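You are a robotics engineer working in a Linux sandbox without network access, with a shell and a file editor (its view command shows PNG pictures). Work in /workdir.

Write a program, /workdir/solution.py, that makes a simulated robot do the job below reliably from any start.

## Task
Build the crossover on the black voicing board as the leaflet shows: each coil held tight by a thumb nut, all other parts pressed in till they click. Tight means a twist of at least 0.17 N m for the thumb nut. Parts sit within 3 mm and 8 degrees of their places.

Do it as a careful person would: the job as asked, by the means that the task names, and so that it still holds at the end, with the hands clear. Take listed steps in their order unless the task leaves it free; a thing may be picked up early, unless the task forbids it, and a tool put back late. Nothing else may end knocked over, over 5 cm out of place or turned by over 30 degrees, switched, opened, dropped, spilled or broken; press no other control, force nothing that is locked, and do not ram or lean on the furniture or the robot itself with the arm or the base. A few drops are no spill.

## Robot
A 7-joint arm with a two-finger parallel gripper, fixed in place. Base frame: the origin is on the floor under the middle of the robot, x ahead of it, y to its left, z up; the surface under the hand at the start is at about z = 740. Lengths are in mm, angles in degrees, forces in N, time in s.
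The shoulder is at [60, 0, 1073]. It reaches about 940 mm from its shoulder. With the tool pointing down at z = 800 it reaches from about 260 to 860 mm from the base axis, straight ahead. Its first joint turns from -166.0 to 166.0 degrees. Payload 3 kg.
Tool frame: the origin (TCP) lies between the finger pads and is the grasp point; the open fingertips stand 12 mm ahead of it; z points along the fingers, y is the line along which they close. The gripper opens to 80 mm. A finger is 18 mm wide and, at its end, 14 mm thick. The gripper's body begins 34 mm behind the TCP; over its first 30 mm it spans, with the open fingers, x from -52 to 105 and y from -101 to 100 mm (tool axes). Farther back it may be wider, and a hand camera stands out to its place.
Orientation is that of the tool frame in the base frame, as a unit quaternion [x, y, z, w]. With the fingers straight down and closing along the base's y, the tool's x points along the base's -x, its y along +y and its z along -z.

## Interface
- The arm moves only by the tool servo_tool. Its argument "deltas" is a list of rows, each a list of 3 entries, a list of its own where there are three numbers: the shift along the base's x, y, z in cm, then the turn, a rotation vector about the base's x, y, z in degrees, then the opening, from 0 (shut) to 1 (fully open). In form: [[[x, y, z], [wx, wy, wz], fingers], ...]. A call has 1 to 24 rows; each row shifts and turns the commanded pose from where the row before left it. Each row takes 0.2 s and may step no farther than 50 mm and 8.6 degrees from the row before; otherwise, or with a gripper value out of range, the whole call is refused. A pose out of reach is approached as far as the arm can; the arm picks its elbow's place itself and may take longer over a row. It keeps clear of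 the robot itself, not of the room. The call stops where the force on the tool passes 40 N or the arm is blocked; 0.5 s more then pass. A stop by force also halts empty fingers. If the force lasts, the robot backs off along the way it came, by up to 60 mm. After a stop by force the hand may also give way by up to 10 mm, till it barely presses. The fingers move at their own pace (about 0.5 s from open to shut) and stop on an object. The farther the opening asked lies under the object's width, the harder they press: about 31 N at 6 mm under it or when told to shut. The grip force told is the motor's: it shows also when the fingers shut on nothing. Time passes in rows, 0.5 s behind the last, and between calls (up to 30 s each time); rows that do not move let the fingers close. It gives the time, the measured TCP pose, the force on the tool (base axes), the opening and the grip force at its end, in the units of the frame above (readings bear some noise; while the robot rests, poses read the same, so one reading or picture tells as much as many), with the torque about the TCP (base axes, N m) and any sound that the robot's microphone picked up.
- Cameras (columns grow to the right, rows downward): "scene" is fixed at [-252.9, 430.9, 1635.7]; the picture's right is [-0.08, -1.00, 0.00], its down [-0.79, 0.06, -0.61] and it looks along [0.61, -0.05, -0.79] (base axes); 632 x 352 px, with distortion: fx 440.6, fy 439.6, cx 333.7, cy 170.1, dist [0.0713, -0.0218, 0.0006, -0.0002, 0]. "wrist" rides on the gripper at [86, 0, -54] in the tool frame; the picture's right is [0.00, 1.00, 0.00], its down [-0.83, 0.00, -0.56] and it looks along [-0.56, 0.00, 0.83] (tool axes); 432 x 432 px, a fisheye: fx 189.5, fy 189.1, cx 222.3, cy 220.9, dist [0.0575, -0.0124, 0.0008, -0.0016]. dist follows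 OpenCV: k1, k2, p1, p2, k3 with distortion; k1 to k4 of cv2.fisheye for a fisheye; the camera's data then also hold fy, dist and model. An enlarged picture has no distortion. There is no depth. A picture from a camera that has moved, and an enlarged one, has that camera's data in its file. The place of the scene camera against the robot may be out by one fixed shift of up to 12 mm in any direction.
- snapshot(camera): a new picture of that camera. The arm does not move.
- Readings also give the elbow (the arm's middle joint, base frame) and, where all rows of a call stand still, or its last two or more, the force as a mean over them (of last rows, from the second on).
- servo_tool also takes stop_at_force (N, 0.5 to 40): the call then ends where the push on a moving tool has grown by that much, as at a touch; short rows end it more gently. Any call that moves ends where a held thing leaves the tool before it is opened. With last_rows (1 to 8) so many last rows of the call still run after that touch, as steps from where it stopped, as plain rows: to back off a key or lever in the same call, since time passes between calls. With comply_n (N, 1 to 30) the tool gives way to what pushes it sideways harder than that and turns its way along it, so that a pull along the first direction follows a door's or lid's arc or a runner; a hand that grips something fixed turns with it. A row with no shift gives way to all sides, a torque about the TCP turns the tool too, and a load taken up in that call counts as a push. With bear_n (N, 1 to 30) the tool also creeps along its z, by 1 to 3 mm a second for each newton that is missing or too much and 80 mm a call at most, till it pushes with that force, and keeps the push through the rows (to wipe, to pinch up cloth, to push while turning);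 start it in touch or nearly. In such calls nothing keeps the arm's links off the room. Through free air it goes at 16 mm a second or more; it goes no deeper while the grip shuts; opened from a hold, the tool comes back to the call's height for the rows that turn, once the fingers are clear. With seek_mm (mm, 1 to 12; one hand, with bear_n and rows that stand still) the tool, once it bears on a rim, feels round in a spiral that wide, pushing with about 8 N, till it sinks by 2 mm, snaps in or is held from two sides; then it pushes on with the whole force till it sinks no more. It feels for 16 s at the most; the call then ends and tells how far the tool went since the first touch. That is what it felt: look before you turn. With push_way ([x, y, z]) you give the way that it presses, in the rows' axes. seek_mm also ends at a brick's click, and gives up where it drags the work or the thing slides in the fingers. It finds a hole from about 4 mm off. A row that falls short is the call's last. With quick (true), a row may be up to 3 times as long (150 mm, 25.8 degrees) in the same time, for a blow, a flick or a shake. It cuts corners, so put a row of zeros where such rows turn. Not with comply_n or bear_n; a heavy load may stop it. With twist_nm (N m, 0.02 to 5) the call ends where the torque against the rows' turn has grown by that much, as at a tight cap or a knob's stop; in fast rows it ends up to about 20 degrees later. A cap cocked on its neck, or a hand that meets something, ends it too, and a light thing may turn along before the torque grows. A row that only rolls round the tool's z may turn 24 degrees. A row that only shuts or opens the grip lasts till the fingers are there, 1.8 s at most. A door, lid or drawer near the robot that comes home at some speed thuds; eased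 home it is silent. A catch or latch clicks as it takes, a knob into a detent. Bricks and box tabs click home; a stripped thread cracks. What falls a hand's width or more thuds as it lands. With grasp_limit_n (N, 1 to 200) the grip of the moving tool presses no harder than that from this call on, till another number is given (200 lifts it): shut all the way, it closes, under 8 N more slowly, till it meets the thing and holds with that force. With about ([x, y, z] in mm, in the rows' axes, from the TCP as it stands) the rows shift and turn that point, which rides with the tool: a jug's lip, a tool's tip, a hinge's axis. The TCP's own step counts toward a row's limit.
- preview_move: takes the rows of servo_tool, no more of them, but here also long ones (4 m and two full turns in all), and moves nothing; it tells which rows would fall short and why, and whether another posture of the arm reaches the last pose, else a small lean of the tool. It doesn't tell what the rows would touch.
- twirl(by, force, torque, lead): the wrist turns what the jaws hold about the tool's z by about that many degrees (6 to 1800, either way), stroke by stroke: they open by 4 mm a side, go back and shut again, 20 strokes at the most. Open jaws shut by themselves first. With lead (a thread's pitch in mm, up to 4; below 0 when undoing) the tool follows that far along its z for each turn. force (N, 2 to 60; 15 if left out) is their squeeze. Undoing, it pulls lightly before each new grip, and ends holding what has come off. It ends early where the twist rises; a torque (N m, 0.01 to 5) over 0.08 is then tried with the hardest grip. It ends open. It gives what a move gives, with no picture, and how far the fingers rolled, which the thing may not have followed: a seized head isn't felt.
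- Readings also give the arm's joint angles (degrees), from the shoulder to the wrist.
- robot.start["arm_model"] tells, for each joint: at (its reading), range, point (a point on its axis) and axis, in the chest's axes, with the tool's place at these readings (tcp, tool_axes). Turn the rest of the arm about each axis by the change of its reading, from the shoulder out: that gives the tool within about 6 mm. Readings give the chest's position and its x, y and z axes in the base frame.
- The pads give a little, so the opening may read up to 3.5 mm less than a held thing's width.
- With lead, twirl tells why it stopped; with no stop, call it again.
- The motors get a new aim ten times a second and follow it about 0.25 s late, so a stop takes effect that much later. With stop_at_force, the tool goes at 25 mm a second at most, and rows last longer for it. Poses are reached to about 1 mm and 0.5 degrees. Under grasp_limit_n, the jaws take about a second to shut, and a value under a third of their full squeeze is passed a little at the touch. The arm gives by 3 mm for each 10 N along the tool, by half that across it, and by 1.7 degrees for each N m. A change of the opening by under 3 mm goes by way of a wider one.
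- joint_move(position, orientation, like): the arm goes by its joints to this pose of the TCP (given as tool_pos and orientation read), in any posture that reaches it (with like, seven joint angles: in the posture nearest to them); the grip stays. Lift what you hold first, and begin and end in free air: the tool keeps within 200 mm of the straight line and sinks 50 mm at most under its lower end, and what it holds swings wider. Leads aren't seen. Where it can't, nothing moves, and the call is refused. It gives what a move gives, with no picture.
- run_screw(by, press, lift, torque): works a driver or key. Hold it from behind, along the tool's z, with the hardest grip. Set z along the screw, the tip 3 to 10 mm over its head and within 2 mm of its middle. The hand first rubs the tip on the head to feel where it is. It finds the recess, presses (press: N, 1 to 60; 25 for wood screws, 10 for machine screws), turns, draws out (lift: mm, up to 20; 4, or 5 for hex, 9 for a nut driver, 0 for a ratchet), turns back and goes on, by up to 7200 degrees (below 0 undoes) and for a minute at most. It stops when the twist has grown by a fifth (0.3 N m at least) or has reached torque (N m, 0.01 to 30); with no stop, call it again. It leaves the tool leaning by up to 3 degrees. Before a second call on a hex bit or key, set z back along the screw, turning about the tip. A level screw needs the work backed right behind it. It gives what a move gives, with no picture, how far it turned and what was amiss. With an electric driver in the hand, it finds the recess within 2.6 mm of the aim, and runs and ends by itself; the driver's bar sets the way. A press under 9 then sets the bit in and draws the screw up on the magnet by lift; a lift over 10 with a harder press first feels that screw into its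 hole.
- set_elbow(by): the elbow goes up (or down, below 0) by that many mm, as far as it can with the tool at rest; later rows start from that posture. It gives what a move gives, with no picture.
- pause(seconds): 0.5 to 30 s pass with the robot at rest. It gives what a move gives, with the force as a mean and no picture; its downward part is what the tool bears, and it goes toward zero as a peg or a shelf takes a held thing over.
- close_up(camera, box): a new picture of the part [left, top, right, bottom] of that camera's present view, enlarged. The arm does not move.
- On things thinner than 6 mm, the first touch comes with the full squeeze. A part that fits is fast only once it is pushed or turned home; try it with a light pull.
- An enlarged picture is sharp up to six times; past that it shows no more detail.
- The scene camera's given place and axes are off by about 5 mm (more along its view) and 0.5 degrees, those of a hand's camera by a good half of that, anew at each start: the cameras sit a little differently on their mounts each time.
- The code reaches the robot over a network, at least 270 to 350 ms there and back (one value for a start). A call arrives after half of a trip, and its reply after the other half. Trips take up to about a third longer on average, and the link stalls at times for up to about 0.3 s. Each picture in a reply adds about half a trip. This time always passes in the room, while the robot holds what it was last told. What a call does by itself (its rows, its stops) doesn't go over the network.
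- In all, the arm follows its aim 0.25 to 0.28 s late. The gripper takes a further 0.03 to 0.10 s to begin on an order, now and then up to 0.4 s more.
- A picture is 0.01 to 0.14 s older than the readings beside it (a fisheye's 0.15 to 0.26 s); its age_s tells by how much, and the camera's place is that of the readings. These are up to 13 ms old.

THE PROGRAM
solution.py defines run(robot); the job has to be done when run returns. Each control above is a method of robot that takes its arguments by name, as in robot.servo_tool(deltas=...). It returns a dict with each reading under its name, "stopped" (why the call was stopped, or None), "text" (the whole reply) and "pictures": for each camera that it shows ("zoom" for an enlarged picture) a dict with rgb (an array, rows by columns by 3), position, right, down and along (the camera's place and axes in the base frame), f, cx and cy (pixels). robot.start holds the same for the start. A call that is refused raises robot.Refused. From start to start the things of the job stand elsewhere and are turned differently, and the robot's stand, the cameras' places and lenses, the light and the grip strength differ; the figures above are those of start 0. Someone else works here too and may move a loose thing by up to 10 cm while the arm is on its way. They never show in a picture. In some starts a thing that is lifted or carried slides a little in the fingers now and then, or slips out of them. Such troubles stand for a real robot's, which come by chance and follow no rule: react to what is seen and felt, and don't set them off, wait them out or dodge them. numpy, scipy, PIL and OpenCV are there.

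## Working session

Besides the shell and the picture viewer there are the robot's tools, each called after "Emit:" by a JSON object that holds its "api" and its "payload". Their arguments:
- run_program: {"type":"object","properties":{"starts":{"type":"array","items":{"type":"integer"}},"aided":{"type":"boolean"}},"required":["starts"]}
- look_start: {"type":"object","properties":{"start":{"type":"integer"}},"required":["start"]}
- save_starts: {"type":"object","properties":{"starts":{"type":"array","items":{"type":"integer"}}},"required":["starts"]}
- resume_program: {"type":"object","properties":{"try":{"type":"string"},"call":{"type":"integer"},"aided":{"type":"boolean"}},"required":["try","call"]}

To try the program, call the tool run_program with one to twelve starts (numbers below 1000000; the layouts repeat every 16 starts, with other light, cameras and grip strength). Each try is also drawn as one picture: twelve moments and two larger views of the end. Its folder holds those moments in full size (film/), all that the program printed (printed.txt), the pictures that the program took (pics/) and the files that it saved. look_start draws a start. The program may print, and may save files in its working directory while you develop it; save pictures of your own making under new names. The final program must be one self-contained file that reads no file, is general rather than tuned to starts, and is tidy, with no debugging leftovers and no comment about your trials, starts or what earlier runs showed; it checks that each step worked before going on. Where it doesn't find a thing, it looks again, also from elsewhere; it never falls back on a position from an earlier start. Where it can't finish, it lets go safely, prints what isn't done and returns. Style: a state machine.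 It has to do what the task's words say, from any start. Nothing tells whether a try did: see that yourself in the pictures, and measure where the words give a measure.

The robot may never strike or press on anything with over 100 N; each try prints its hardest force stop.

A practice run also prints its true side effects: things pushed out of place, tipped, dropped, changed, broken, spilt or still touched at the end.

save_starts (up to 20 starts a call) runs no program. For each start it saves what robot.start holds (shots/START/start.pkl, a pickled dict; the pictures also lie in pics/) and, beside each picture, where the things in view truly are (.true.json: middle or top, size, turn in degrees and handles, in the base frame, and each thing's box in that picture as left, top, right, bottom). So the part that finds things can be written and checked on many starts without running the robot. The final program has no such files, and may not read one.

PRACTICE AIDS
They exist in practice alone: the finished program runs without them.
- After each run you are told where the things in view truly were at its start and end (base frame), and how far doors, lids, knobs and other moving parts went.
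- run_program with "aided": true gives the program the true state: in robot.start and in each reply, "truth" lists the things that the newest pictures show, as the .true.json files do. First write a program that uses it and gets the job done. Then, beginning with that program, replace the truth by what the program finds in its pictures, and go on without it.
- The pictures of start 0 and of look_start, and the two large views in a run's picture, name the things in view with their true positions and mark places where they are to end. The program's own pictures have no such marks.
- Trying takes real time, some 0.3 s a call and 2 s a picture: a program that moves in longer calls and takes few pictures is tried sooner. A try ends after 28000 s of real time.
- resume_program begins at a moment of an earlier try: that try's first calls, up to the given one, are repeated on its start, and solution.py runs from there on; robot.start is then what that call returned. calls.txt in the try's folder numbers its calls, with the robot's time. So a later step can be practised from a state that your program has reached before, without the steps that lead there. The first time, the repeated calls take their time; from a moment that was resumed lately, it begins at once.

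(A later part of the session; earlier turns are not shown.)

Emit:
{"api": "run_program", "payload": {"starts": [56,57,58,59,60,61,62,63,64,65,66,67]}}

```text
start 56: the program ran to its end; ended at 2065 s after 667 calls; force stops 0; side effects: none; picture: runs/034_start56/film.png
truly, at the start (base frame, mm): cream coil middle [272.0, 829.0, 753.0], turned 75.0 degrees; orange coil middle [255.0, 705.0, 751.0], turned 55.0 degrees; grey coil middle [150.0, 653.0, 749.0], turned 66.0 degrees; white resistor middle [116.0, 582.0, 746.0], turned -103.0 degrees; green resistor middle [150.0, 450.0, 746.0], turned -29.0 degrees; white resistor middle [346.0, 296.0, 746.0], turned 19.0 degrees; terminal block middle [525.0, 88.0, 752.0], turned 42.0 degrees; terminal block middle [395.0, 210.0, 752.0], turned 158.0 degrees; terminal block middle [476.0, 250.0, 752.0], turned 169.0 degrees; thumb nut middle [264.0, 431.0, 747.0], turned -13.0 degrees; thumb nut middle [172.0, 498.0, 747.0], turned -69.0 degrees; thumb nut middle [91.0, 628.0, 747.0], turned 45.0 degrees; red capacitor middle [621.0, 369.0, 767.0], turned -45.0 degrees; blue capacitor middle [670.0, 320.0, 764.0], turned -45.0 degrees; yellow capacitor middle [631.0, 284.0, 762.0], turned -45.0 degrees; round capacitor middle [582.0, 333.0, 770.0], turned -45.0 degrees
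truly, at the end (base frame, mm): cream coil middle [362.0, 607.0, 771.0], turned 124.0 degrees; orange coil middle [421.0, 549.0, 769.0], turned -16.0 degrees; grey coil middle [470.0, 499.0, 767.0], turned 170.0 degrees; white resistor middle [399.0, 389.0, 769.0], turned -45.0 degrees; green resistor middle [349.0, 439.0, 769.0], turned -45.0 degrees; white resistor middle [300.0, 488.0, 769.0], turned 135.0 degrees; terminal block middle [453.0, 352.0, 770.0], turned 135.0 degrees; terminal block middle [264.0, 549.0, 770.0], turned 135.0 degrees; terminal block middle [298.0, 583.0, 770.0], turned 136.0 degrees; thumb nut middle [362.0, 607.0, 791.0], turned -122.0 degrees; thumb nut middle [421.0, 548.0, 787.0], turned -56.0 degrees; thumb nut middle [470.0, 499.0, 784.0], turned 93.0 degrees; red capacitor middle [338.0, 537.0, 779.0], turned -45.0 degrees; blue capacitor middle [386.0, 489.0, 777.0], turned -45.0 degrees; yellow capacitor middle [427.0, 449.0, 774.0], turned -45.0 degrees; round capacitor middle [526.0, 446.0, 782.0], turned -45.0 degrees
R1: the white resistor is in place
R2: the green resistor is in place
R3: the white resistor is in place
LOW: the terminal block is in place
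IN: the terminal block is in place
HIGH: the terminal block is in place
L1: the cream coil is in place
L2: the orange coil is in place
L3: the grey coil is in place
tighten: the thumb nut is not tight on the coil yet
L1: the thumb nut is in place
L2: the thumb nut is in place
L3: the thumb nut is in place
C1: the red capacitor is in place
C2: the blue capacitor is in place
C3: the yellow capacitor is in place
C4: the round capacitor is in place
pick: the hand did not get to its place
C5: the round capacitor is in place

start 57: the program ran to its end; ended at 1605 s after 569 calls; force stops 0; side effects: none; picture: runs/034_start57/film.png
truly, at the start (base frame, mm): cream coil middle [146.0, 783.0, 753.0], turned 170.0 degrees; orange coil middle [107.0, 700.0, 751.0], turned 78.0 degrees; grey coil middle [26.0, 752.0, 749.0], turned -38.0 degrees; white resistor middle [67.0, 597.0, 746.0], turned 38.0 degrees; green resistor middle [116.0, 378.0, 746.0], turned -42.0 degrees; white resistor middle [239.0, 289.0, 746.0], turned -5.0 degrees; terminal block middle [550.0, 399.0, 752.0], turned -176.0 degrees; terminal block middle [317.0, 215.0, 752.0], turned 1.0 degrees; terminal block middle [358.0, 102.0, 752.0], turned -178.0 degrees; thumb nut middle [226.0, 674.0, 747.0], turned -121.0 degrees; thumb nut middle [81.0, 510.0, 747.0], turned -24.0 degrees; thumb nut middle [41.0, 668.0, 747.0], turned 67.0 degrees; red capacitor middle [515.0, 334.0, 767.0], turned -45.0 degrees; blue capacitor middle [564.0, 284.0, 764.0], turned -45.0 degrees; yellow capacitor middle [525.0, 248.0, 762.0], turned -45.0 degrees; round capacitor middle [476.0, 298.0, 770.0], turned -45.0 degrees
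truly, at the end (base frame, mm): cream coil middle [256.0, 571.0, 771.0], turned 2.0 degrees; orange coil middle [314.0, 513.0, 769.0], turned 157.0 degrees; grey coil middle [365.0, 463.0, 767.0], turned -110.0 degrees; white resistor middle [194.0, 453.0, 769.0], turned 135.0 degrees; green resistor middle [243.0, 403.0, 768.0], turned -45.0 degrees; white resistor middle [293.0, 353.0, 769.0], turned 135.0 degrees; terminal block middle [346.0, 317.0, 770.0], turned 135.0 degrees; terminal block middle [158.0, 513.0, 770.0], turned 134.0 degrees; terminal block middle [192.0, 547.0, 770.0], turned 135.0 degrees; thumb nut middle [256.0, 571.0, 791.0], turned -157.0 degrees; thumb nut middle [315.0, 513.0, 787.0], turned -14.0 degrees; thumb nut middle [364.0, 463.0, 784.0], turned -33.0 degrees; red capacitor middle [233.0, 501.0, 779.0], turned -45.0 degrees; blue capacitor middle [280.0, 454.0, 777.0], turned -45.0 degrees; yellow capacitor middle [321.0, 413.0, 773.0], turned -45.0 degrees; round capacitor middle [378.0, 368.0, 782.0], turned 135.0 degrees
R1: the white resistor is in place
R2: the green resistor is in place
R3: the white resistor is in place
LOW: the terminal block is in place
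IN: the terminal block is in place
HIGH: the terminal block is in place
L1: the cream coil is in place
L2: the orange coil is in place
L3: the grey coil is in place
carry: stopped in row 1: the held thing left the tool; the commanded pose is now the measured one
L1: the thumb nut is in place
L2: the thumb nut is in place
L3: the thumb nut is in place
C1: the red capacitor is in place
C2: the blue capacitor is in place
C3: the yellow capacitor is in place
C4: the round capacitor is in place
C5: the round capacitor is in place

start 58: the program ran to its end; ended at 1636 s after 580 calls; force stops 0; side effects: none; picture: runs/034_start58/film.png
truly, at the start (base frame, mm): cream coil middle [700.0, -130.0, 753.0], turned -143.0 degrees; orange coil middle [560.0, -138.0, 751.0], turned -51.0 degrees; grey coil middle [635.0, -170.0, 749.0], turned 62.0 degrees; white resistor middle [278.0, -122.0, 746.0], turned -148.0 degrees; green resistor middle [149.0, -243.0, 746.0], turned -100.0 degrees; white resistor middle [48.0, -468.0, 746.0], turned 86.0 degrees; terminal block middle [227.0, -222.0, 752.0], turned 29.0 degrees; terminal block middle [230.0, -699.0, 752.0], turned 71.0 degrees; terminal block middle [266.0, -518.0, 752.0], turned -100.0 degrees; thumb nut middle [451.0, -145.0, 747.0], turned 164.0 degrees; thumb nut middle [387.0, -51.0, 747.0], turned 3.0 degrees; thumb nut middle [485.0, -56.0, 747.0], turned -41.0 degrees; red capacitor middle [228.0, -550.0, 767.0], turned -135.0 degrees; blue capacitor middle [178.0, -600.0, 764.0], turned -135.0 degrees; yellow capacitor middle [142.0, -561.0, 762.0], turned -135.0 degrees; round capacitor middle [192.0, -511.0, 770.0], turned -135.0 degrees
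truly, at the end (base frame, mm): cream coil middle [465.0, -292.0, 771.0], turned 82.0 degrees; orange coil middle [407.0, -350.0, 769.0], turned 170.0 degrees; grey coil middle [357.0, -399.0, 767.0], turned -17.0 degrees; white resistor middle [248.0, -328.0, 768.0], turned 45.0 degrees; green resistor middle [297.0, -279.0, 769.0], turned -135.0 degrees; white resistor middle [347.0, -229.0, 768.0], turned -135.0 degrees; terminal block middle [211.0, -382.0, 770.0], turned 45.0 degrees; terminal block middle [441.0, -228.0, 770.0], turned 46.0 degrees; terminal block middle [407.0, -194.0, 770.0], turned -136.0 degrees; thumb nut middle [465.0, -291.0, 791.0], turned 124.0 degrees; thumb nut middle [357.0, -400.0, 784.0], turned -66.0 degrees; thumb nut middle [407.0, -350.0, 787.0], turned -113.0 degrees; red capacitor middle [395.0, -268.0, 779.0], turned -135.0 degrees; blue capacitor middle [347.0, -316.0, 777.0], turned -135.0 degrees; yellow capacitor middle [307.0, -356.0, 773.0], turned -135.0 degrees; round capacitor middle [304.0, -455.0, 782.0], turned -135.0 degrees
R1: the white resistor is in place
R2: the green resistor is in place
R3: the white resistor is in place
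LOW: the terminal block is in place
IN: the terminal block is in place
HIGH: the terminal block is in place
L1: the cream coil is in place
L2: the orange coil is in place
L3: the grey coil is in place
L1: the thumb nut is in place
L2: the thumb nut is in place
L3: the thumb nut is in place
C1: the red capacitor is in place
C2: the blue capacitor is in place
inspect: the yellow capacitor is not where it seemed to be
C3: the yellow capacitor is in place
C4: the round capacitor is in place
C5: the round capacitor is in place

start 59: the program ran to its end; ended at 1631 s after 553 calls; force stops 0; side effects: none; picture: runs/034_start59/film.png
truly, at the start (base frame, mm): cream coil middle [170.0, 795.0, 753.0], turned 123.0 degrees; orange coil middle [286.0, 797.0, 751.0], turned 27.0 degrees; grey coil middle [34.0, 688.0, 749.0], turned -162.0 degrees; white resistor middle [210.0, 507.0, 746.0], turned -22.0 degrees; green resistor middle [317.0, 435.0, 746.0], turned 143.0 degrees; white resistor middle [383.0, 336.0, 746.0], turned -111.0 degrees; terminal block middle [664.0, 513.0, 752.0], turned 139.0 degrees; terminal block middle [573.0, 564.0, 752.0], turned 152.0 degrees; terminal block middle [372.0, 394.0, 752.0], turned 86.0 degrees; thumb nut middle [177.0, 686.0, 747.0], turned 59.0 degrees; thumb nut middle [146.0, 725.0, 747.0], turned -64.0 degrees; thumb nut middle [152.0, 541.0, 747.0], turned -98.0 degrees; red capacitor middle [621.0, 440.0, 767.0], turned -45.0 degrees; blue capacitor middle [670.0, 390.0, 764.0], turned -45.0 degrees; yellow capacitor middle [632.0, 354.0, 762.0], turned -46.0 degrees; round capacitor middle [602.0, 357.0, 767.0], turned -136.0 degrees
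truly, at the end (base frame, mm): cream coil middle [362.0, 677.0, 771.0], turned 113.0 degrees; orange coil middle [420.0, 619.0, 769.0], turned 16.0 degrees; grey coil middle [471.0, 570.0, 767.0], turned 149.0 degrees; white resistor middle [399.0, 460.0, 768.0], turned -45.0 degrees; green resistor middle [349.0, 509.0, 768.0], turned 135.0 degrees; white resistor middle [300.0, 559.0, 769.0], turned -45.0 degrees; terminal block middle [453.0, 423.0, 770.0], turned -45.0 degrees; terminal block middle [264.0, 619.0, 770.0], turned 135.0 degrees; terminal block middle [298.0, 653.0, 770.0], turned 135.0 degrees; thumb nut middle [421.0, 619.0, 787.0], turned 22.0 degrees; thumb nut middle [362.0, 677.0, 791.0], turned 15.0 degrees; thumb nut middle [470.0, 569.0, 784.0], turned -48.0 degrees; red capacitor middle [338.0, 608.0, 780.0], turned -45.0 degrees; blue capacitor middle [386.0, 560.0, 776.0], turned -45.0 degrees; yellow capacitor middle [427.0, 519.0, 774.0], turned -45.0 degrees; round capacitor middle [483.0, 473.0, 782.0], turned -45.0 degrees
R1: the white resistor is in place
R2: the green resistor is in place
R3: the white resistor is in place
LOW: the terminal block is in place
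IN: the terminal block is in place
HIGH: the terminal block is in place
pick: the cream coil has been moved
L1: the cream coil is in place
L2: the orange coil is in place
L3: the grey coil is in place
L1: the thumb nut is in place
L2: the thumb nut is in place
L3: the thumb nut is in place
C1: the red capacitor is in place
C2: the blue capacitor is in place
C3: the yellow capacitor is in place
C4: the round capacitor is in place
C5: the round capacitor is in place

start 60: the program ran to its end; ended at 1497 s after 550 calls; force stops 0; side effects: none; picture: runs/034_start60/film.png
truly, at the start (base frame, mm): cream coil middle [175.0, 807.0, 753.0], turned 116.0 degrees; orange coil middle [303.0, 703.0, 751.0], turned -115.0 degrees; grey coil middle [84.0, 688.0, 749.0], turned -162.0 degrees; white resistor middle [386.0, 212.0, 746.0], turned 38.0 degrees; green resistor middle [250.0, 355.0, 746.0], turned 180.0 degrees; white resistor middle [69.0, 529.0, 746.0], turned 37.0 degrees; terminal block middle [228.0, 305.0, 752.0], turned -147.0 degrees; terminal block middle [542.0, 453.0, 752.0], turned 54.0 degrees; terminal block middle [268.0, 264.0, 752.0], turned -41.0 degrees; thumb nut middle [152.0, 662.0, 747.0], turned 103.0 degrees; thumb nut middle [130.0, 470.0, 747.0], turned -159.0 degrees; thumb nut middle [52.0, 583.0, 747.0], turned -5.0 degrees; red capacitor middle [550.0, 369.0, 767.0], turned -45.0 degrees; blue capacitor middle [600.0, 320.0, 764.0], turned -45.0 degrees; yellow capacitor middle [561.0, 283.0, 762.0], turned -46.0 degrees; round capacitor middle [519.0, 310.0, 768.0], turned -137.0 degrees
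truly, at the end (base frame, mm): cream coil middle [291.0, 606.0, 771.0], turned 9.0 degrees; orange coil middle [349.0, 548.0, 769.0], turned -129.0 degrees; grey coil middle [399.0, 499.0, 767.0], turned -144.0 degrees; white resistor middle [328.0, 389.0, 768.0], turned 135.0 degrees; green resistor middle [278.0, 439.0, 769.0], turned 135.0 degrees; white resistor middle [229.0, 488.0, 769.0], turned 135.0 degrees; terminal block middle [194.0, 549.0, 770.0], turned -45.0 degrees; terminal block middle [382.0, 352.0, 770.0], turned 135.0 degrees; terminal block middle [228.0, 583.0, 770.0], turned -45.0 degrees; thumb nut middle [350.0, 548.0, 787.0], turned 121.0 degrees; thumb nut middle [400.0, 499.0, 784.0], turned -139.0 degrees; thumb nut middle [291.0, 607.0, 791.0], turned -51.0 degrees; red capacitor middle [268.0, 537.0, 779.0], turned -45.0 degrees; blue capacitor middle [316.0, 489.0, 776.0], turned -45.0 degrees; yellow capacitor middle [356.0, 448.0, 774.0], turned -45.0 degrees; round capacitor middle [412.0, 403.0, 782.0], turned 135.0 degrees
R1: the white resistor is in place
R2: the green resistor is in place
R3: the white resistor is in place
LOW: the terminal block is in place
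IN: the terminal block is in place
HIGH: the terminal block is in place
L1: the cream coil is in place
L2: the orange coil is in place
L3: the grey coil is in place
L1: the thumb nut is in place
L2: the thumb nut is in place
L3: the thumb nut is in place
C1: the red capacitor is in place
C2: the blue capacitor is in place
C3: the yellow capacitor is in place
C4: the round capacitor is in place
C5: the round capacitor is in place

start 61: the program ran to its end; ended at 1742 s after 682 calls; force stops 0; side effects: none; picture: runs/034_start61/film.png
truly, at the start (base frame, mm): cream coil middle [806.0, -263.0, 753.0], turned 68.0 degrees; orange coil middle [643.0, -469.0, 751.0], turned -135.0 degrees; grey coil middle [700.0, -155.0, 749.0], turned 35.0 degrees; white resistor middle [552.0, -110.0, 746.0], turned -125.0 degrees; green resistor middle [267.0, -327.0, 746.0], turned -3.0 degrees; white resistor middle [231.0, -440.0, 746.0], turned -74.0 degrees; terminal block middle [510.0, -605.0, 752.0], turned -117.0 degrees; terminal block middle [377.0, -722.0, 752.0], turned 5.0 degrees; terminal block middle [225.0, -804.0, 752.0], turned -92.0 degrees; thumb nut middle [671.0, -335.0, 747.0], turned -174.0 degrees; thumb nut middle [419.0, -230.0, 747.0], turned -11.0 degrees; thumb nut middle [498.0, -172.0, 747.0], turned -98.0 degrees; red capacitor middle [334.0, -656.0, 767.0], turned -135.0 degrees; blue capacitor middle [284.0, -706.0, 764.0], turned -135.0 degrees; yellow capacitor middle [248.0, -667.0, 762.0], turned -135.0 degrees; round capacitor middle [239.0, -595.0, 768.0], turned -23.0 degrees
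truly, at the end (base frame, mm): cream coil middle [571.0, -397.0, 771.0], turned 78.0 degrees; orange coil middle [513.0, -456.0, 769.0], turned -119.0 degrees; grey coil middle [463.0, -506.0, 767.0], turned -127.0 degrees; white resistor middle [353.0, -434.0, 768.0], turned -135.0 degrees; green resistor middle [403.0, -385.0, 769.0], turned 45.0 degrees; white resistor middle [452.0, -335.0, 768.0], turned 45.0 degrees; terminal block middle [513.0, -300.0, 770.0], turned -135.0 degrees; terminal block middle [317.0, -488.0, 770.0], turned -135.0 degrees; terminal block middle [547.0, -334.0, 770.0], turned -135.0 degrees; thumb nut middle [571.0, -398.0, 791.0], turned 23.0 degrees; thumb nut middle [463.0, -506.0, 784.0], turned -85.0 degrees; thumb nut middle [513.0, -456.0, 787.0], turned 156.0 degrees; red capacitor middle [501.0, -374.0, 779.0], turned -135.0 degrees; blue capacitor middle [454.0, -421.0, 776.0], turned -135.0 degrees; yellow capacitor middle [413.0, -463.0, 773.0], turned -135.0 degrees; round capacitor middle [368.0, -520.0, 782.0], turned 45.0 degrees
R1: the white resistor is in place
R2: the green resistor is in place
R3: the white resistor is in place
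LOW: the terminal block is in place
IN: the terminal block is in place
HIGH: the terminal block is in place
L1: the cream coil is in place
L2: the orange coil is in place
L3: the grey coil is in place
L1: the thumb nut is in place
L2: the thumb nut is in place
L3: the thumb nut is in place
C1: the red capacitor is in place
C2: the blue capacitor is in place
C3: the yellow capacitor is in place
C4: the round capacitor is in place
C5: the round capacitor is in place

start 62: the program ran to its end; ended at 1623 s after 541 calls; force stops 0; side effects: none; picture: runs/034_start62/film.png
truly, at the start (base frame, mm): cream coil middle [266.0, 775.0, 753.0], turned 173.0 degrees; orange coil middle [238.0, 648.0, 751.0], turned -8.0 degrees; grey coil middle [114.0, 682.0, 749.0], turned 55.0 degrees; white resistor middle [248.0, 274.0, 746.0], turned 57.0 degrees; green resistor middle [51.0, 426.0, 746.0], turned -26.0 degrees; white resistor middle [161.0, 332.0, 746.0], turned -64.0 degrees; terminal block middle [300.0, 241.0, 752.0], turned 73.0 degrees; terminal block middle [500.0, -15.0, 752.0], turned -31.0 degrees; terminal block middle [406.0, 199.0, 752.0], turned 108.0 degrees; thumb nut middle [167.0, 584.0, 747.0], turned 4.0 degrees; thumb nut middle [128.0, 402.0, 747.0], turned 154.0 degrees; thumb nut middle [65.0, 620.0, 747.0], turned 158.0 degrees; red capacitor middle [550.0, 298.0, 767.0], turned -45.0 degrees; blue capacitor middle [600.0, 249.0, 764.0], turned -45.0 degrees; yellow capacitor middle [561.0, 213.0, 762.0], turned -45.0 degrees; round capacitor middle [518.0, 176.0, 768.0], turned 72.0 degrees
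truly, at the end (base frame, mm): cream coil middle [291.0, 536.0, 771.0], turned -82.0 degrees; orange coil middle [350.0, 478.0, 769.0], turned 69.0 degrees; grey coil middle [399.0, 428.0, 767.0], turned 11.0 degrees; white resistor middle [229.0, 417.0, 769.0], turned 135.0 degrees; green resistor middle [279.0, 367.0, 768.0], turned -45.0 degrees; white resistor middle [328.0, 318.0, 769.0], turned -45.0 degrees; terminal block middle [382.0, 281.0, 770.0], turned 135.0 degrees; terminal block middle [228.0, 512.0, 770.0], turned -45.0 degrees; terminal block middle [194.0, 478.0, 770.0], turned 135.0 degrees; thumb nut middle [400.0, 428.0, 784.0], turned 79.0 degrees; thumb nut middle [350.0, 477.0, 787.0], turned 57.0 degrees; red capacitor middle [268.0, 466.0, 779.0], turned -45.0 degrees; blue capacitor middle [315.0, 419.0, 776.0], turned -45.0 degrees; yellow capacitor middle [357.0, 377.0, 774.0], turned -45.0 degrees; round capacitor middle [456.0, 375.0, 782.0], turned -45.0 degrees; round capacitor middle [413.0, 332.0, 782.0], turned -45.0 degrees
R1: the white resistor is in place
R2: the green resistor is in place
R3: the white resistor is in place
LOW: the terminal block is in place
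IN: the terminal block is in place
HIGH: the terminal block is in place
L1: the cream coil is in place
L2: the orange coil is in place
L3: the grey coil is in place
L1: the thumb nut is in place
L2: the thumb nut is in place
L3: the thumb nut is in place
C1: the red capacitor is in place
C2: the blue capacitor is in place
C3: the yellow capacitor is in place
C4: the round capacitor is in place
C5: the round capacitor is in place

start 63: the program ran to its end; ended at 1764 s after 695 calls; force stops 0; side effects: none; picture: runs/034_start63/film.png
truly, at the start (base frame, mm): cream coil middle [703.0, 475.0, 753.0], turned -111.0 degrees; orange coil middle [685.0, 357.0, 751.0], turned 25.0 degrees; grey coil middle [584.0, 468.0, 749.0], turned 168.0 degrees; white resistor middle [382.0, -32.0, 746.0], turned 84.0 degrees; green resistor middle [409.0, -148.0, 746.0], turned -153.0 degrees; white resistor middle [384.0, 152.0, 746.0], turned -151.0 degrees; terminal block middle [402.0, 86.0, 752.0], turned -104.0 degrees; terminal block middle [365.0, 247.0, 752.0], turned -110.0 degrees; terminal block middle [562.0, -211.0, 752.0], turned -142.0 degrees; thumb nut middle [473.0, 523.0, 747.0], turned -130.0 degrees; thumb nut middle [458.0, 391.0, 747.0], turned 12.0 degrees; thumb nut middle [335.0, 526.0, 747.0], turned -91.0 degrees; red capacitor middle [600.0, -78.0, 767.0], turned -90.0 degrees; blue capacitor middle [600.0, -148.0, 764.0], turned -90.0 degrees; yellow capacitor middle [547.0, -146.0, 762.0], turned -90.0 degrees; round capacitor middle [505.0, -195.0, 754.0], turned 0.0 degrees
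truly, at the end (base frame, mm): cream coil middle [585.0, 273.0, 771.0], turned 69.0 degrees; orange coil middle [584.0, 190.0, 769.0], turned -34.0 degrees; grey coil middle [585.0, 121.0, 767.0], turned 106.0 degrees; white resistor middle [457.0, 93.0, 768.0], turned 90.0 degrees; green resistor middle [457.0, 164.0, 769.0], turned -90.0 degrees; white resistor middle [457.0, 233.0, 769.0], turned -90.0 degrees; terminal block middle [469.0, 29.0, 770.0], turned -89.0 degrees; terminal block middle [523.0, 301.0, 770.0], turned -90.0 degrees; terminal block middle [475.0, 301.0, 770.0], turned 90.0 degrees; thumb nut middle [585.0, 190.0, 787.0], turned 81.0 degrees; thumb nut middle [585.0, 273.0, 791.0], turned -70.0 degrees; thumb nut middle [585.0, 120.0, 784.0], turned 156.0 degrees; red capacitor middle [519.0, 240.0, 779.0], turned -90.0 degrees; blue capacitor middle [519.0, 173.0, 776.0], turned -90.0 degrees; yellow capacitor middle [519.0, 115.0, 774.0], turned -90.0 degrees; round capacitor middle [527.0, 43.0, 782.0], turned -90.0 degrees
R1: the white resistor is in place
R2: the green resistor is in place
R3: the white resistor is in place
LOW: the terminal block is in place
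IN: the terminal block is in place
inspect: the terminal block is not where it seemed to be
HIGH: the terminal block is in place
L1: the cream coil is in place
L2: the orange coil is in place
L3: the grey coil is in place
L1: the thumb nut is in place
L2: the thumb nut is in place
L3: the thumb nut is in place
C1: the red capacitor is in place
carry: stopped in row 7: the held thing left the tool; the commanded pose is now the measured one
C2: the blue capacitor is in place
C3: the yellow capacitor is in place
C4: the round capacitor is in place
C5: the round capacitor is in place

start 64: the program ran to its end; ended at 1709 s after 639 calls; force stops 0; side effects: none; picture: runs/034_start64/film.png
truly, at the start (base frame, mm): cream coil middle [199.0, 693.0, 753.0], turned -158.0 degrees; orange coil middle [273.0, 619.0, 751.0], turned 54.0 degrees; grey coil middle [147.0, 461.0, 749.0], turned 80.0 degrees; white resistor middle [200.0, 312.0, 746.0], turned -156.0 degrees; green resistor middle [363.0, 559.0, 746.0], turned -51.0 degrees; white resistor middle [411.0, 119.0, 746.0], turned 105.0 degrees; terminal block middle [623.0, 78.0, 752.0], turned -47.0 degrees; terminal block middle [451.0, 222.0, 752.0], turned 121.0 degrees; terminal block middle [498.0, 83.0, 752.0], turned -162.0 degrees; thumb nut middle [177.0, 517.0, 747.0], turned 141.0 degrees; thumb nut middle [117.0, 363.0, 747.0], turned 30.0 degrees; thumb nut middle [101.0, 516.0, 747.0], turned 5.0 degrees; red capacitor middle [585.0, 263.0, 767.0], turned -45.0 degrees; blue capacitor middle [635.0, 214.0, 764.0], turned -45.0 degrees; yellow capacitor middle [596.0, 177.0, 762.0], turned -45.0 degrees; round capacitor middle [547.0, 227.0, 770.0], turned -45.0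 degrees
truly, at the end (base frame, mm): cream coil middle [326.0, 500.0, 771.0], turned -168.0 degrees; orange coil middle [385.0, 441.0, 769.0], turned 66.0 degrees; grey coil middle [434.0, 393.0, 767.0], turned 157.0 degrees; white resistor middle [363.0, 283.0, 769.0], turned -45.0 degrees; green resistor middle [314.0, 332.0, 768.0], turned -45.0 degrees; white resistor middle [265.0, 382.0, 769.0], turned 135.0 degrees; terminal block middle [263.0, 477.0, 770.0], turned -46.0 degrees; terminal block middle [417.0, 246.0, 770.0], turned 135.0 degrees; terminal block middle [229.0, 443.0, 770.0], turned 135.0 degrees; thumb nut middle [385.0, 442.0, 787.0], turned 63.0 degrees; thumb nut middle [435.0, 392.0, 784.0], turned -13.0 degrees; thumb nut middle [327.0, 501.0, 791.0], turned 55.0 degrees; red capacitor middle [304.0, 431.0, 779.0], turned -45.0 degrees; blue capacitor middle [351.0, 383.0, 776.0], turned -45.0 degrees; yellow capacitor middle [392.0, 342.0, 774.0], turned -45.0 degrees; round capacitor middle [491.0, 339.0, 782.0], turned -45.0 degrees
R1: the white resistor is in place
R2: the green resistor is in place
R3: the white resistor is in place
LOW: the terminal block is in place
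IN: the terminal block is in place
HIGH: the terminal block is in place
L1: the cream coil is in place
L2: the orange coil is in place
L3: the grey coil is in place
L1: the thumb nut is in place
L2: the thumb nut is in place
L3: the thumb nut is in place
C1: the red capacitor is in place
C2: the blue capacitor is in place
C3: the yellow capacitor is in place
C4: the round capacitor is in place
C5: the round capacitor is in place

start 65: the program ran to its end; ended at 1938 s after 744 calls; force stops 0; side effects: none; picture: runs/034_start65/film.png
truly, at the start (base frame, mm): cream coil middle [233.0, 840.0, 753.0], turned -56.0 degrees; orange coil middle [297.0, 693.0, 751.0], turned -71.0 degrees; grey coil middle [100.0, 647.0, 749.0], turned -31.0 degrees; white resistor middle [157.0, 776.0, 746.0], turned 165.0 degrees; green resistor middle [290.0, 421.0, 746.0], turned 85.0 degrees; white resistor middle [501.0, 319.0, 746.0], turned -153.0 degrees; terminal block middle [410.0, 358.0, 752.0], turned -171.0 degrees; terminal block middle [635.0, 151.0, 752.0], turned -112.0 degrees; terminal block middle [735.0, 437.0, 752.0], turned -168.0 degrees; thumb nut middle [221.0, 606.0, 747.0], turned -174.0 degrees; thumb nut middle [178.0, 500.0, 747.0], turned -14.0 degrees; thumb nut middle [168.0, 625.0, 747.0], turned -36.0 degrees; red capacitor middle [656.0, 404.0, 767.0], turned -45.0 degrees; blue capacitor middle [706.0, 355.0, 764.0], turned -45.0 degrees; yellow capacitor middle [667.0, 319.0, 762.0], turned -45.0 degrees; round capacitor middle [631.0, 272.0, 767.0], turned 155.0 degrees
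truly, at the end (base frame, mm): cream coil middle [398.0, 642.0, 771.0], turned -129.0 degrees; orange coil middle [456.0, 584.0, 769.0], turned -54.0 degrees; grey coil middle [505.0, 534.0, 767.0], turned -49.0 degrees; white resistor middle [434.0, 424.0, 768.0], turned 135.0 degrees; green resistor middle [385.0, 474.0, 769.0], turned 135.0 degrees; white resistor middle [335.0, 523.0, 769.0], turned -45.0 degrees; terminal block middle [300.0, 584.0, 770.0], turned -45.0 degrees; terminal block middle [488.0, 387.0, 770.0], turned -45.0 degrees; terminal block middle [334.0, 618.0, 770.0], turned -46.0 degrees; thumb nut middle [397.0, 642.0, 791.0], turned -131.0 degrees; thumb nut middle [506.0, 534.0, 784.0], turned 67.0 degrees; thumb nut middle [456.0, 583.0, 787.0], turned -108.0 degrees; red capacitor middle [374.0, 572.0, 779.0], turned -45.0 degrees; blue capacitor middle [421.0, 525.0, 776.0], turned -45.0 degrees; yellow capacitor middle [462.0, 484.0, 774.0], turned -45.0 degrees; round capacitor middle [561.0, 481.0, 782.0], turned -45.0 degrees
R1: the white resistor is in place
R2: the green resistor is in place
R3: the white resistor is in place
LOW: the terminal block is in place
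IN: the terminal block is in place
HIGH: the terminal block is in place
L1: the cream coil is in place
L2: the orange coil is in place
L3: the grey coil is in place
L1: the thumb nut is in place
L2: the thumb nut is in place
L3: the thumb nut is in place
carry: stopped in row 8: the held thing left the tool; the commanded pose is now the measured one
C1: the red capacitor is in place
C2: the blue capacitor is in place
C3: the yellow capacitor is in place
carry: stopped in row 8: the held thing left the tool; the commanded pose is now the measured one
C4: the round capacitor is in place
C5: the round capacitor is in place

start 66: the program ran to its end; ended at 1797 s after 629 calls; force stops 0; side effects: none; picture: runs/034_start66/film.png
truly, at the start (base frame, mm): cream coil middle [285.0, 690.0, 753.0], turned -6.0 degrees; orange coil middle [406.0, 625.0, 751.0], turned 111.0 degrees; grey coil middle [152.0, 550.0, 749.0], turned 130.0 degrees; white resistor middle [239.0, 243.0, 746.0], turned -85.0 degrees; green resistor middle [319.0, 554.0, 746.0], turned 83.0 degrees; white resistor middle [192.0, 301.0, 746.0], turned -10.0 degrees; terminal block middle [526.0, 32.0, 752.0], turned 46.0 degrees; terminal block middle [407.0, 134.0, 752.0], turned 100.0 degrees; terminal block middle [474.0, 7.0, 752.0], turned 130.0 degrees; thumb nut middle [226.0, 567.0, 747.0], turned 127.0 degrees; thumb nut middle [181.0, 425.0, 747.0], turned -80.0 degrees; thumb nut middle [114.0, 639.0, 747.0], turned -131.0 degrees; red capacitor middle [621.0, 228.0, 767.0], turned -45.0 degrees; blue capacitor middle [670.0, 178.0, 764.0], turned -45.0 degrees; yellow capacitor middle [631.0, 142.0, 762.0], turned -45.0 degrees; round capacitor middle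 [581.0, 226.0, 767.0], turned 9.0 degrees
truly, at the end (base frame, mm): cream coil middle [362.0, 465.0, 771.0], turned -23.0 degrees; orange coil middle [420.0, 407.0, 769.0], turned 157.0 degrees; grey coil middle [471.0, 358.0, 767.0], turned 177.0 degrees; white resistor middle [300.0, 347.0, 768.0], turned -45.0 degrees; green resistor middle [349.0, 297.0, 769.0], turned 135.0 degrees; white resistor middle [399.0, 247.0, 768.0], turned 135.0 degrees; terminal block middle [453.0, 211.0, 770.0], turned 135.0 degrees; terminal block middle [264.0, 407.0, 770.0], turned 136.0 degrees; terminal block middle [298.0, 441.0, 770.0], turned 136.0 degrees; thumb nut middle [362.0, 465.0, 791.0], turned 51.0 degrees; thumb nut middle [421.0, 407.0, 787.0], turned -86.0 degrees; thumb nut middle [470.0, 357.0, 784.0], turned -136.0 degrees; red capacitor middle [339.0, 395.0, 779.0], turned -45.0 degrees; blue capacitor middle [386.0, 348.0, 776.0], turned -45.0 degrees; yellow capacitor middle [427.0, 307.0, 774.0], turned -45.0 degrees; round capacitor middle [484.0, 262.0, 783.0], turned -45.0 degrees
R1: the white resistor is in place
R2: the green resistor is in place
pick: the white resistor has been moved
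R3: the white resistor is in place
LOW: the terminal block is in place
IN: the terminal block is in place
inspect: the terminal block is not where it seemed to be
HIGH: the terminal block is in place
L1: the cream coil is in place
L2: the orange coil is in place
L3: the grey coil is in place
L1: the thumb nut is in place
L2: the thumb nut is in place
L3: the thumb nut is in place
C1: the red capacitor is in place
C2: the blue capacitor is in place
C3: the yellow capacitor is in place
C4: the round capacitor is in place
C5: the round capacitor is in place

start 67: the program ran to its end; ended at 1962 s after 706 calls; force stops 0; side effects: none; picture: runs/034_start67/film.png
truly, at the start (base frame, mm): cream coil middle [267.0, 806.0, 753.0], turned 125.0 degrees; orange coil middle [235.0, 672.0, 751.0], turned -43.0 degrees; grey coil middle [95.0, 718.0, 749.0], turned -14.0 degrees; white resistor middle [181.0, 565.0, 746.0], turned -173.0 degrees; green resistor middle [262.0, 322.0, 746.0], turned -168.0 degrees; white resistor middle [528.0, 79.0, 746.0], turned 19.0 degrees; terminal block middle [426.0, 184.0, 752.0], turned -40.0 degrees; terminal block middle [418.0, 244.0, 752.0], turned -4.0 degrees; terminal block middle [293.0, 269.0, 752.0], turned -87.0 degrees; thumb nut middle [125.0, 618.0, 747.0], turned 170.0 degrees; thumb nut middle [141.0, 419.0, 747.0], turned 9.0 degrees; thumb nut middle [96.0, 574.0, 747.0], turned -112.0 degrees; red capacitor middle [586.0, 334.0, 767.0], turned -44.0 degrees; blue capacitor middle [635.0, 284.0, 764.0], turned -45.0 degrees; yellow capacitor middle [596.0, 248.0, 762.0], turned -45.0 degrees; round capacitor middle [568.0, 305.0, 774.0], turned -36.0 degrees
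truly, at the end (base frame, mm): cream coil middle [326.0, 572.0, 771.0], turned -39.0 degrees; orange coil middle [386.0, 513.0, 769.0], turned -92.0 degrees; grey coil middle [435.0, 463.0, 767.0], turned -26.0 degrees; white resistor middle [364.0, 353.0, 769.0], turned 135.0 degrees; green resistor middle [314.0, 403.0, 769.0], turned 135.0 degrees; white resistor middle [265.0, 452.0, 769.0], turned 135.0 degrees; terminal block middle [417.0, 317.0, 770.0], turned -45.0 degrees; terminal block middle [229.0, 513.0, 770.0], turned -45.0 degrees; terminal block middle [263.0, 547.0, 770.0], turned -45.0 degrees; thumb nut middle [385.0, 513.0, 787.0], turned 68.0 degrees; thumb nut middle [435.0, 463.0, 784.0], turned -66.0 degrees; thumb nut middle [327.0, 571.0, 791.0], turned -69.0 degrees; red capacitor middle [303.0, 502.0, 779.0], turned -45.0 degrees; blue capacitor middle [351.0, 454.0, 777.0], turned -45.0 degrees; yellow capacitor middle [391.0, 413.0, 774.0], turned -45.0 degrees; round capacitor middle [491.0, 411.0, 782.0], turned -45.0 degrees
R1: the white resistor is in place
R2: the green resistor is in place
R3: the white resistor is in place
LOW: the terminal block is in place
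IN: the terminal block is in place
HIGH: the terminal block is in place
L1: the cream coil is in place
L2: the orange coil is in place
carry: stopped in row 9: the held thing left the tool; the commanded pose is now the measured one
L3: the grey coil is in place
L1: the thumb nut is in place
L2: the thumb nut is in place
L3: the thumb nut is in place
C1: the red capacitor is in place
C2: the blue capacitor is in place
C3: the yellow capacitor is in place
C4: the round capacitor is in place
C5: the round capacitor is in place
```

```bash
cd /workdir && ls runs/034_start56 runs/034_start56/film && python3 -c "
from PIL import Image
import glob
print(Image.open('runs/034_start56/film.png').size)
for f in sorted(glob.glob('runs/034_start56/film/*')): print(f, Image.open(f).size)
"; grep -n -i "twirl" runs/034_start56/calls.txt | cut -c1-260 | head -20
```

```text
runs/034_start56:
calls.txt
film
film.png
pics
printed.txt
solution.py

runs/034_start56/film:
00_0s.png
01_44s.png
02_81s.png
03_145s.png
04_237s.png
05_341s.png
06_531s.png
07_751s.png
08_1067s.png
09_1367s.png
10_1683s.png
11_2065s.png
(1280, 1000)
runs/034_start56/film/00_0s.png (640, 400)
runs/034_start56/film/01_44s.png (640, 400)
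runs/034_start56/film/02_81s.png (640, 400)
runs/034_start56/film/03_145s.png (640, 400)
runs/034_start56/film/04_237s.png (640, 400)
runs/034_start56/film/05_341s.png (640, 400)
runs/034_start56/film/06_531s.png (640, 400)
runs/034_start56/film/07_751s.png (640, 400)
runs/034_start56/film/08_1067s.png (640, 400)
runs/034_start56/film/09_1367s.png (640, 400)
runs/034_start56/film/10_1683s.png (640, 400)
runs/034_start56/film/11_2065s.png (640, 400)
327:327 695.3 s twirl
331:331 750.6 s twirl
335:335 816.5 s twirl
340:340 888.5 s twirl
343:343 910.1 s twirl
353:353 1011.1 s twirl
357:357 1066.6 s twirl
388:388 1175.2 s twirl
392:392 1231.2 s twirl
395:395 1295.9 s twirl
400:400 1314.3 s twirl
439:439 1431.1 s twirl
442:442 1485.0 s twirl
446:446 1555.6 s twirl
449:449 1597.5 s twirl
```

View /workdir/runs/034_start56/film.png

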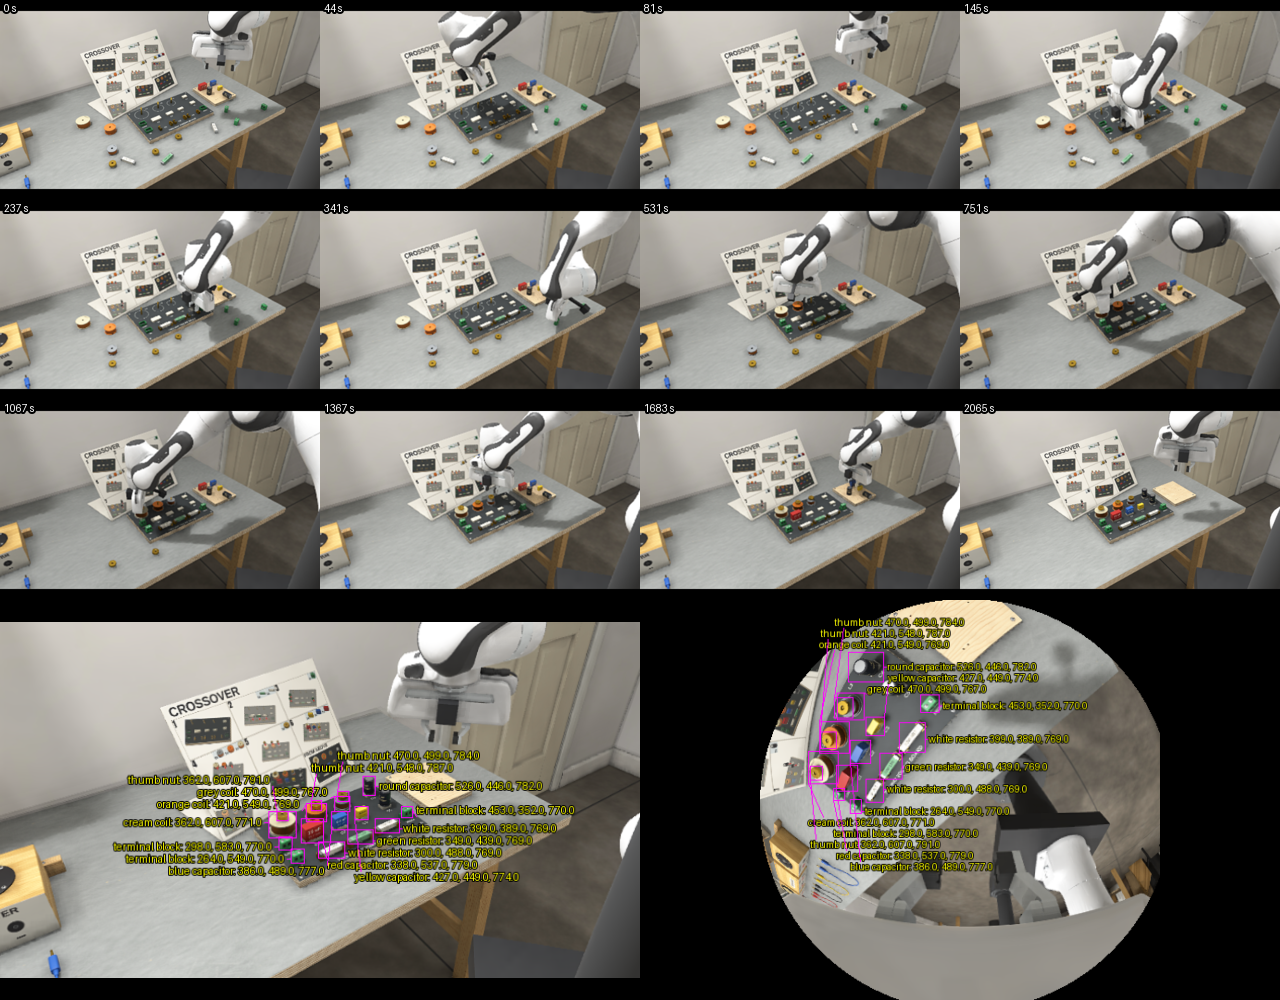

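```bash
cd /workdir && python3 -c "
from PIL import Image, ImageDraw
import glob
ims=[]
for s in range(56,68):
    f=sorted(glob.glob(f'runs/034_start{s}/film/*'))[-1]
    im=Image.open(f).convert('RGB').crop((220,130,500,310)).resize((560,360),Image.LANCZOS)
    ImageDraw.Draw(im).text((4,4),str(s),fill=(255,0,0))
    ims.append(im)
W=Image.new('RGB',(560*3,360*4))
for i,im in enumerate(ims): W.paste(im,(560*(i%3),360*(i//3)))
W.save('tmp/ends_034.png')
"; ls runs/034_start56/pics | tail -8; ls runs/034_start56/pics | wc -l
```

```text
706_zoom.json
706_zoom.png
709_zoom.json
709_zoom.png
712_zoom.json
712_zoom.png
719_zoom.json
719_zoom.png
234
```

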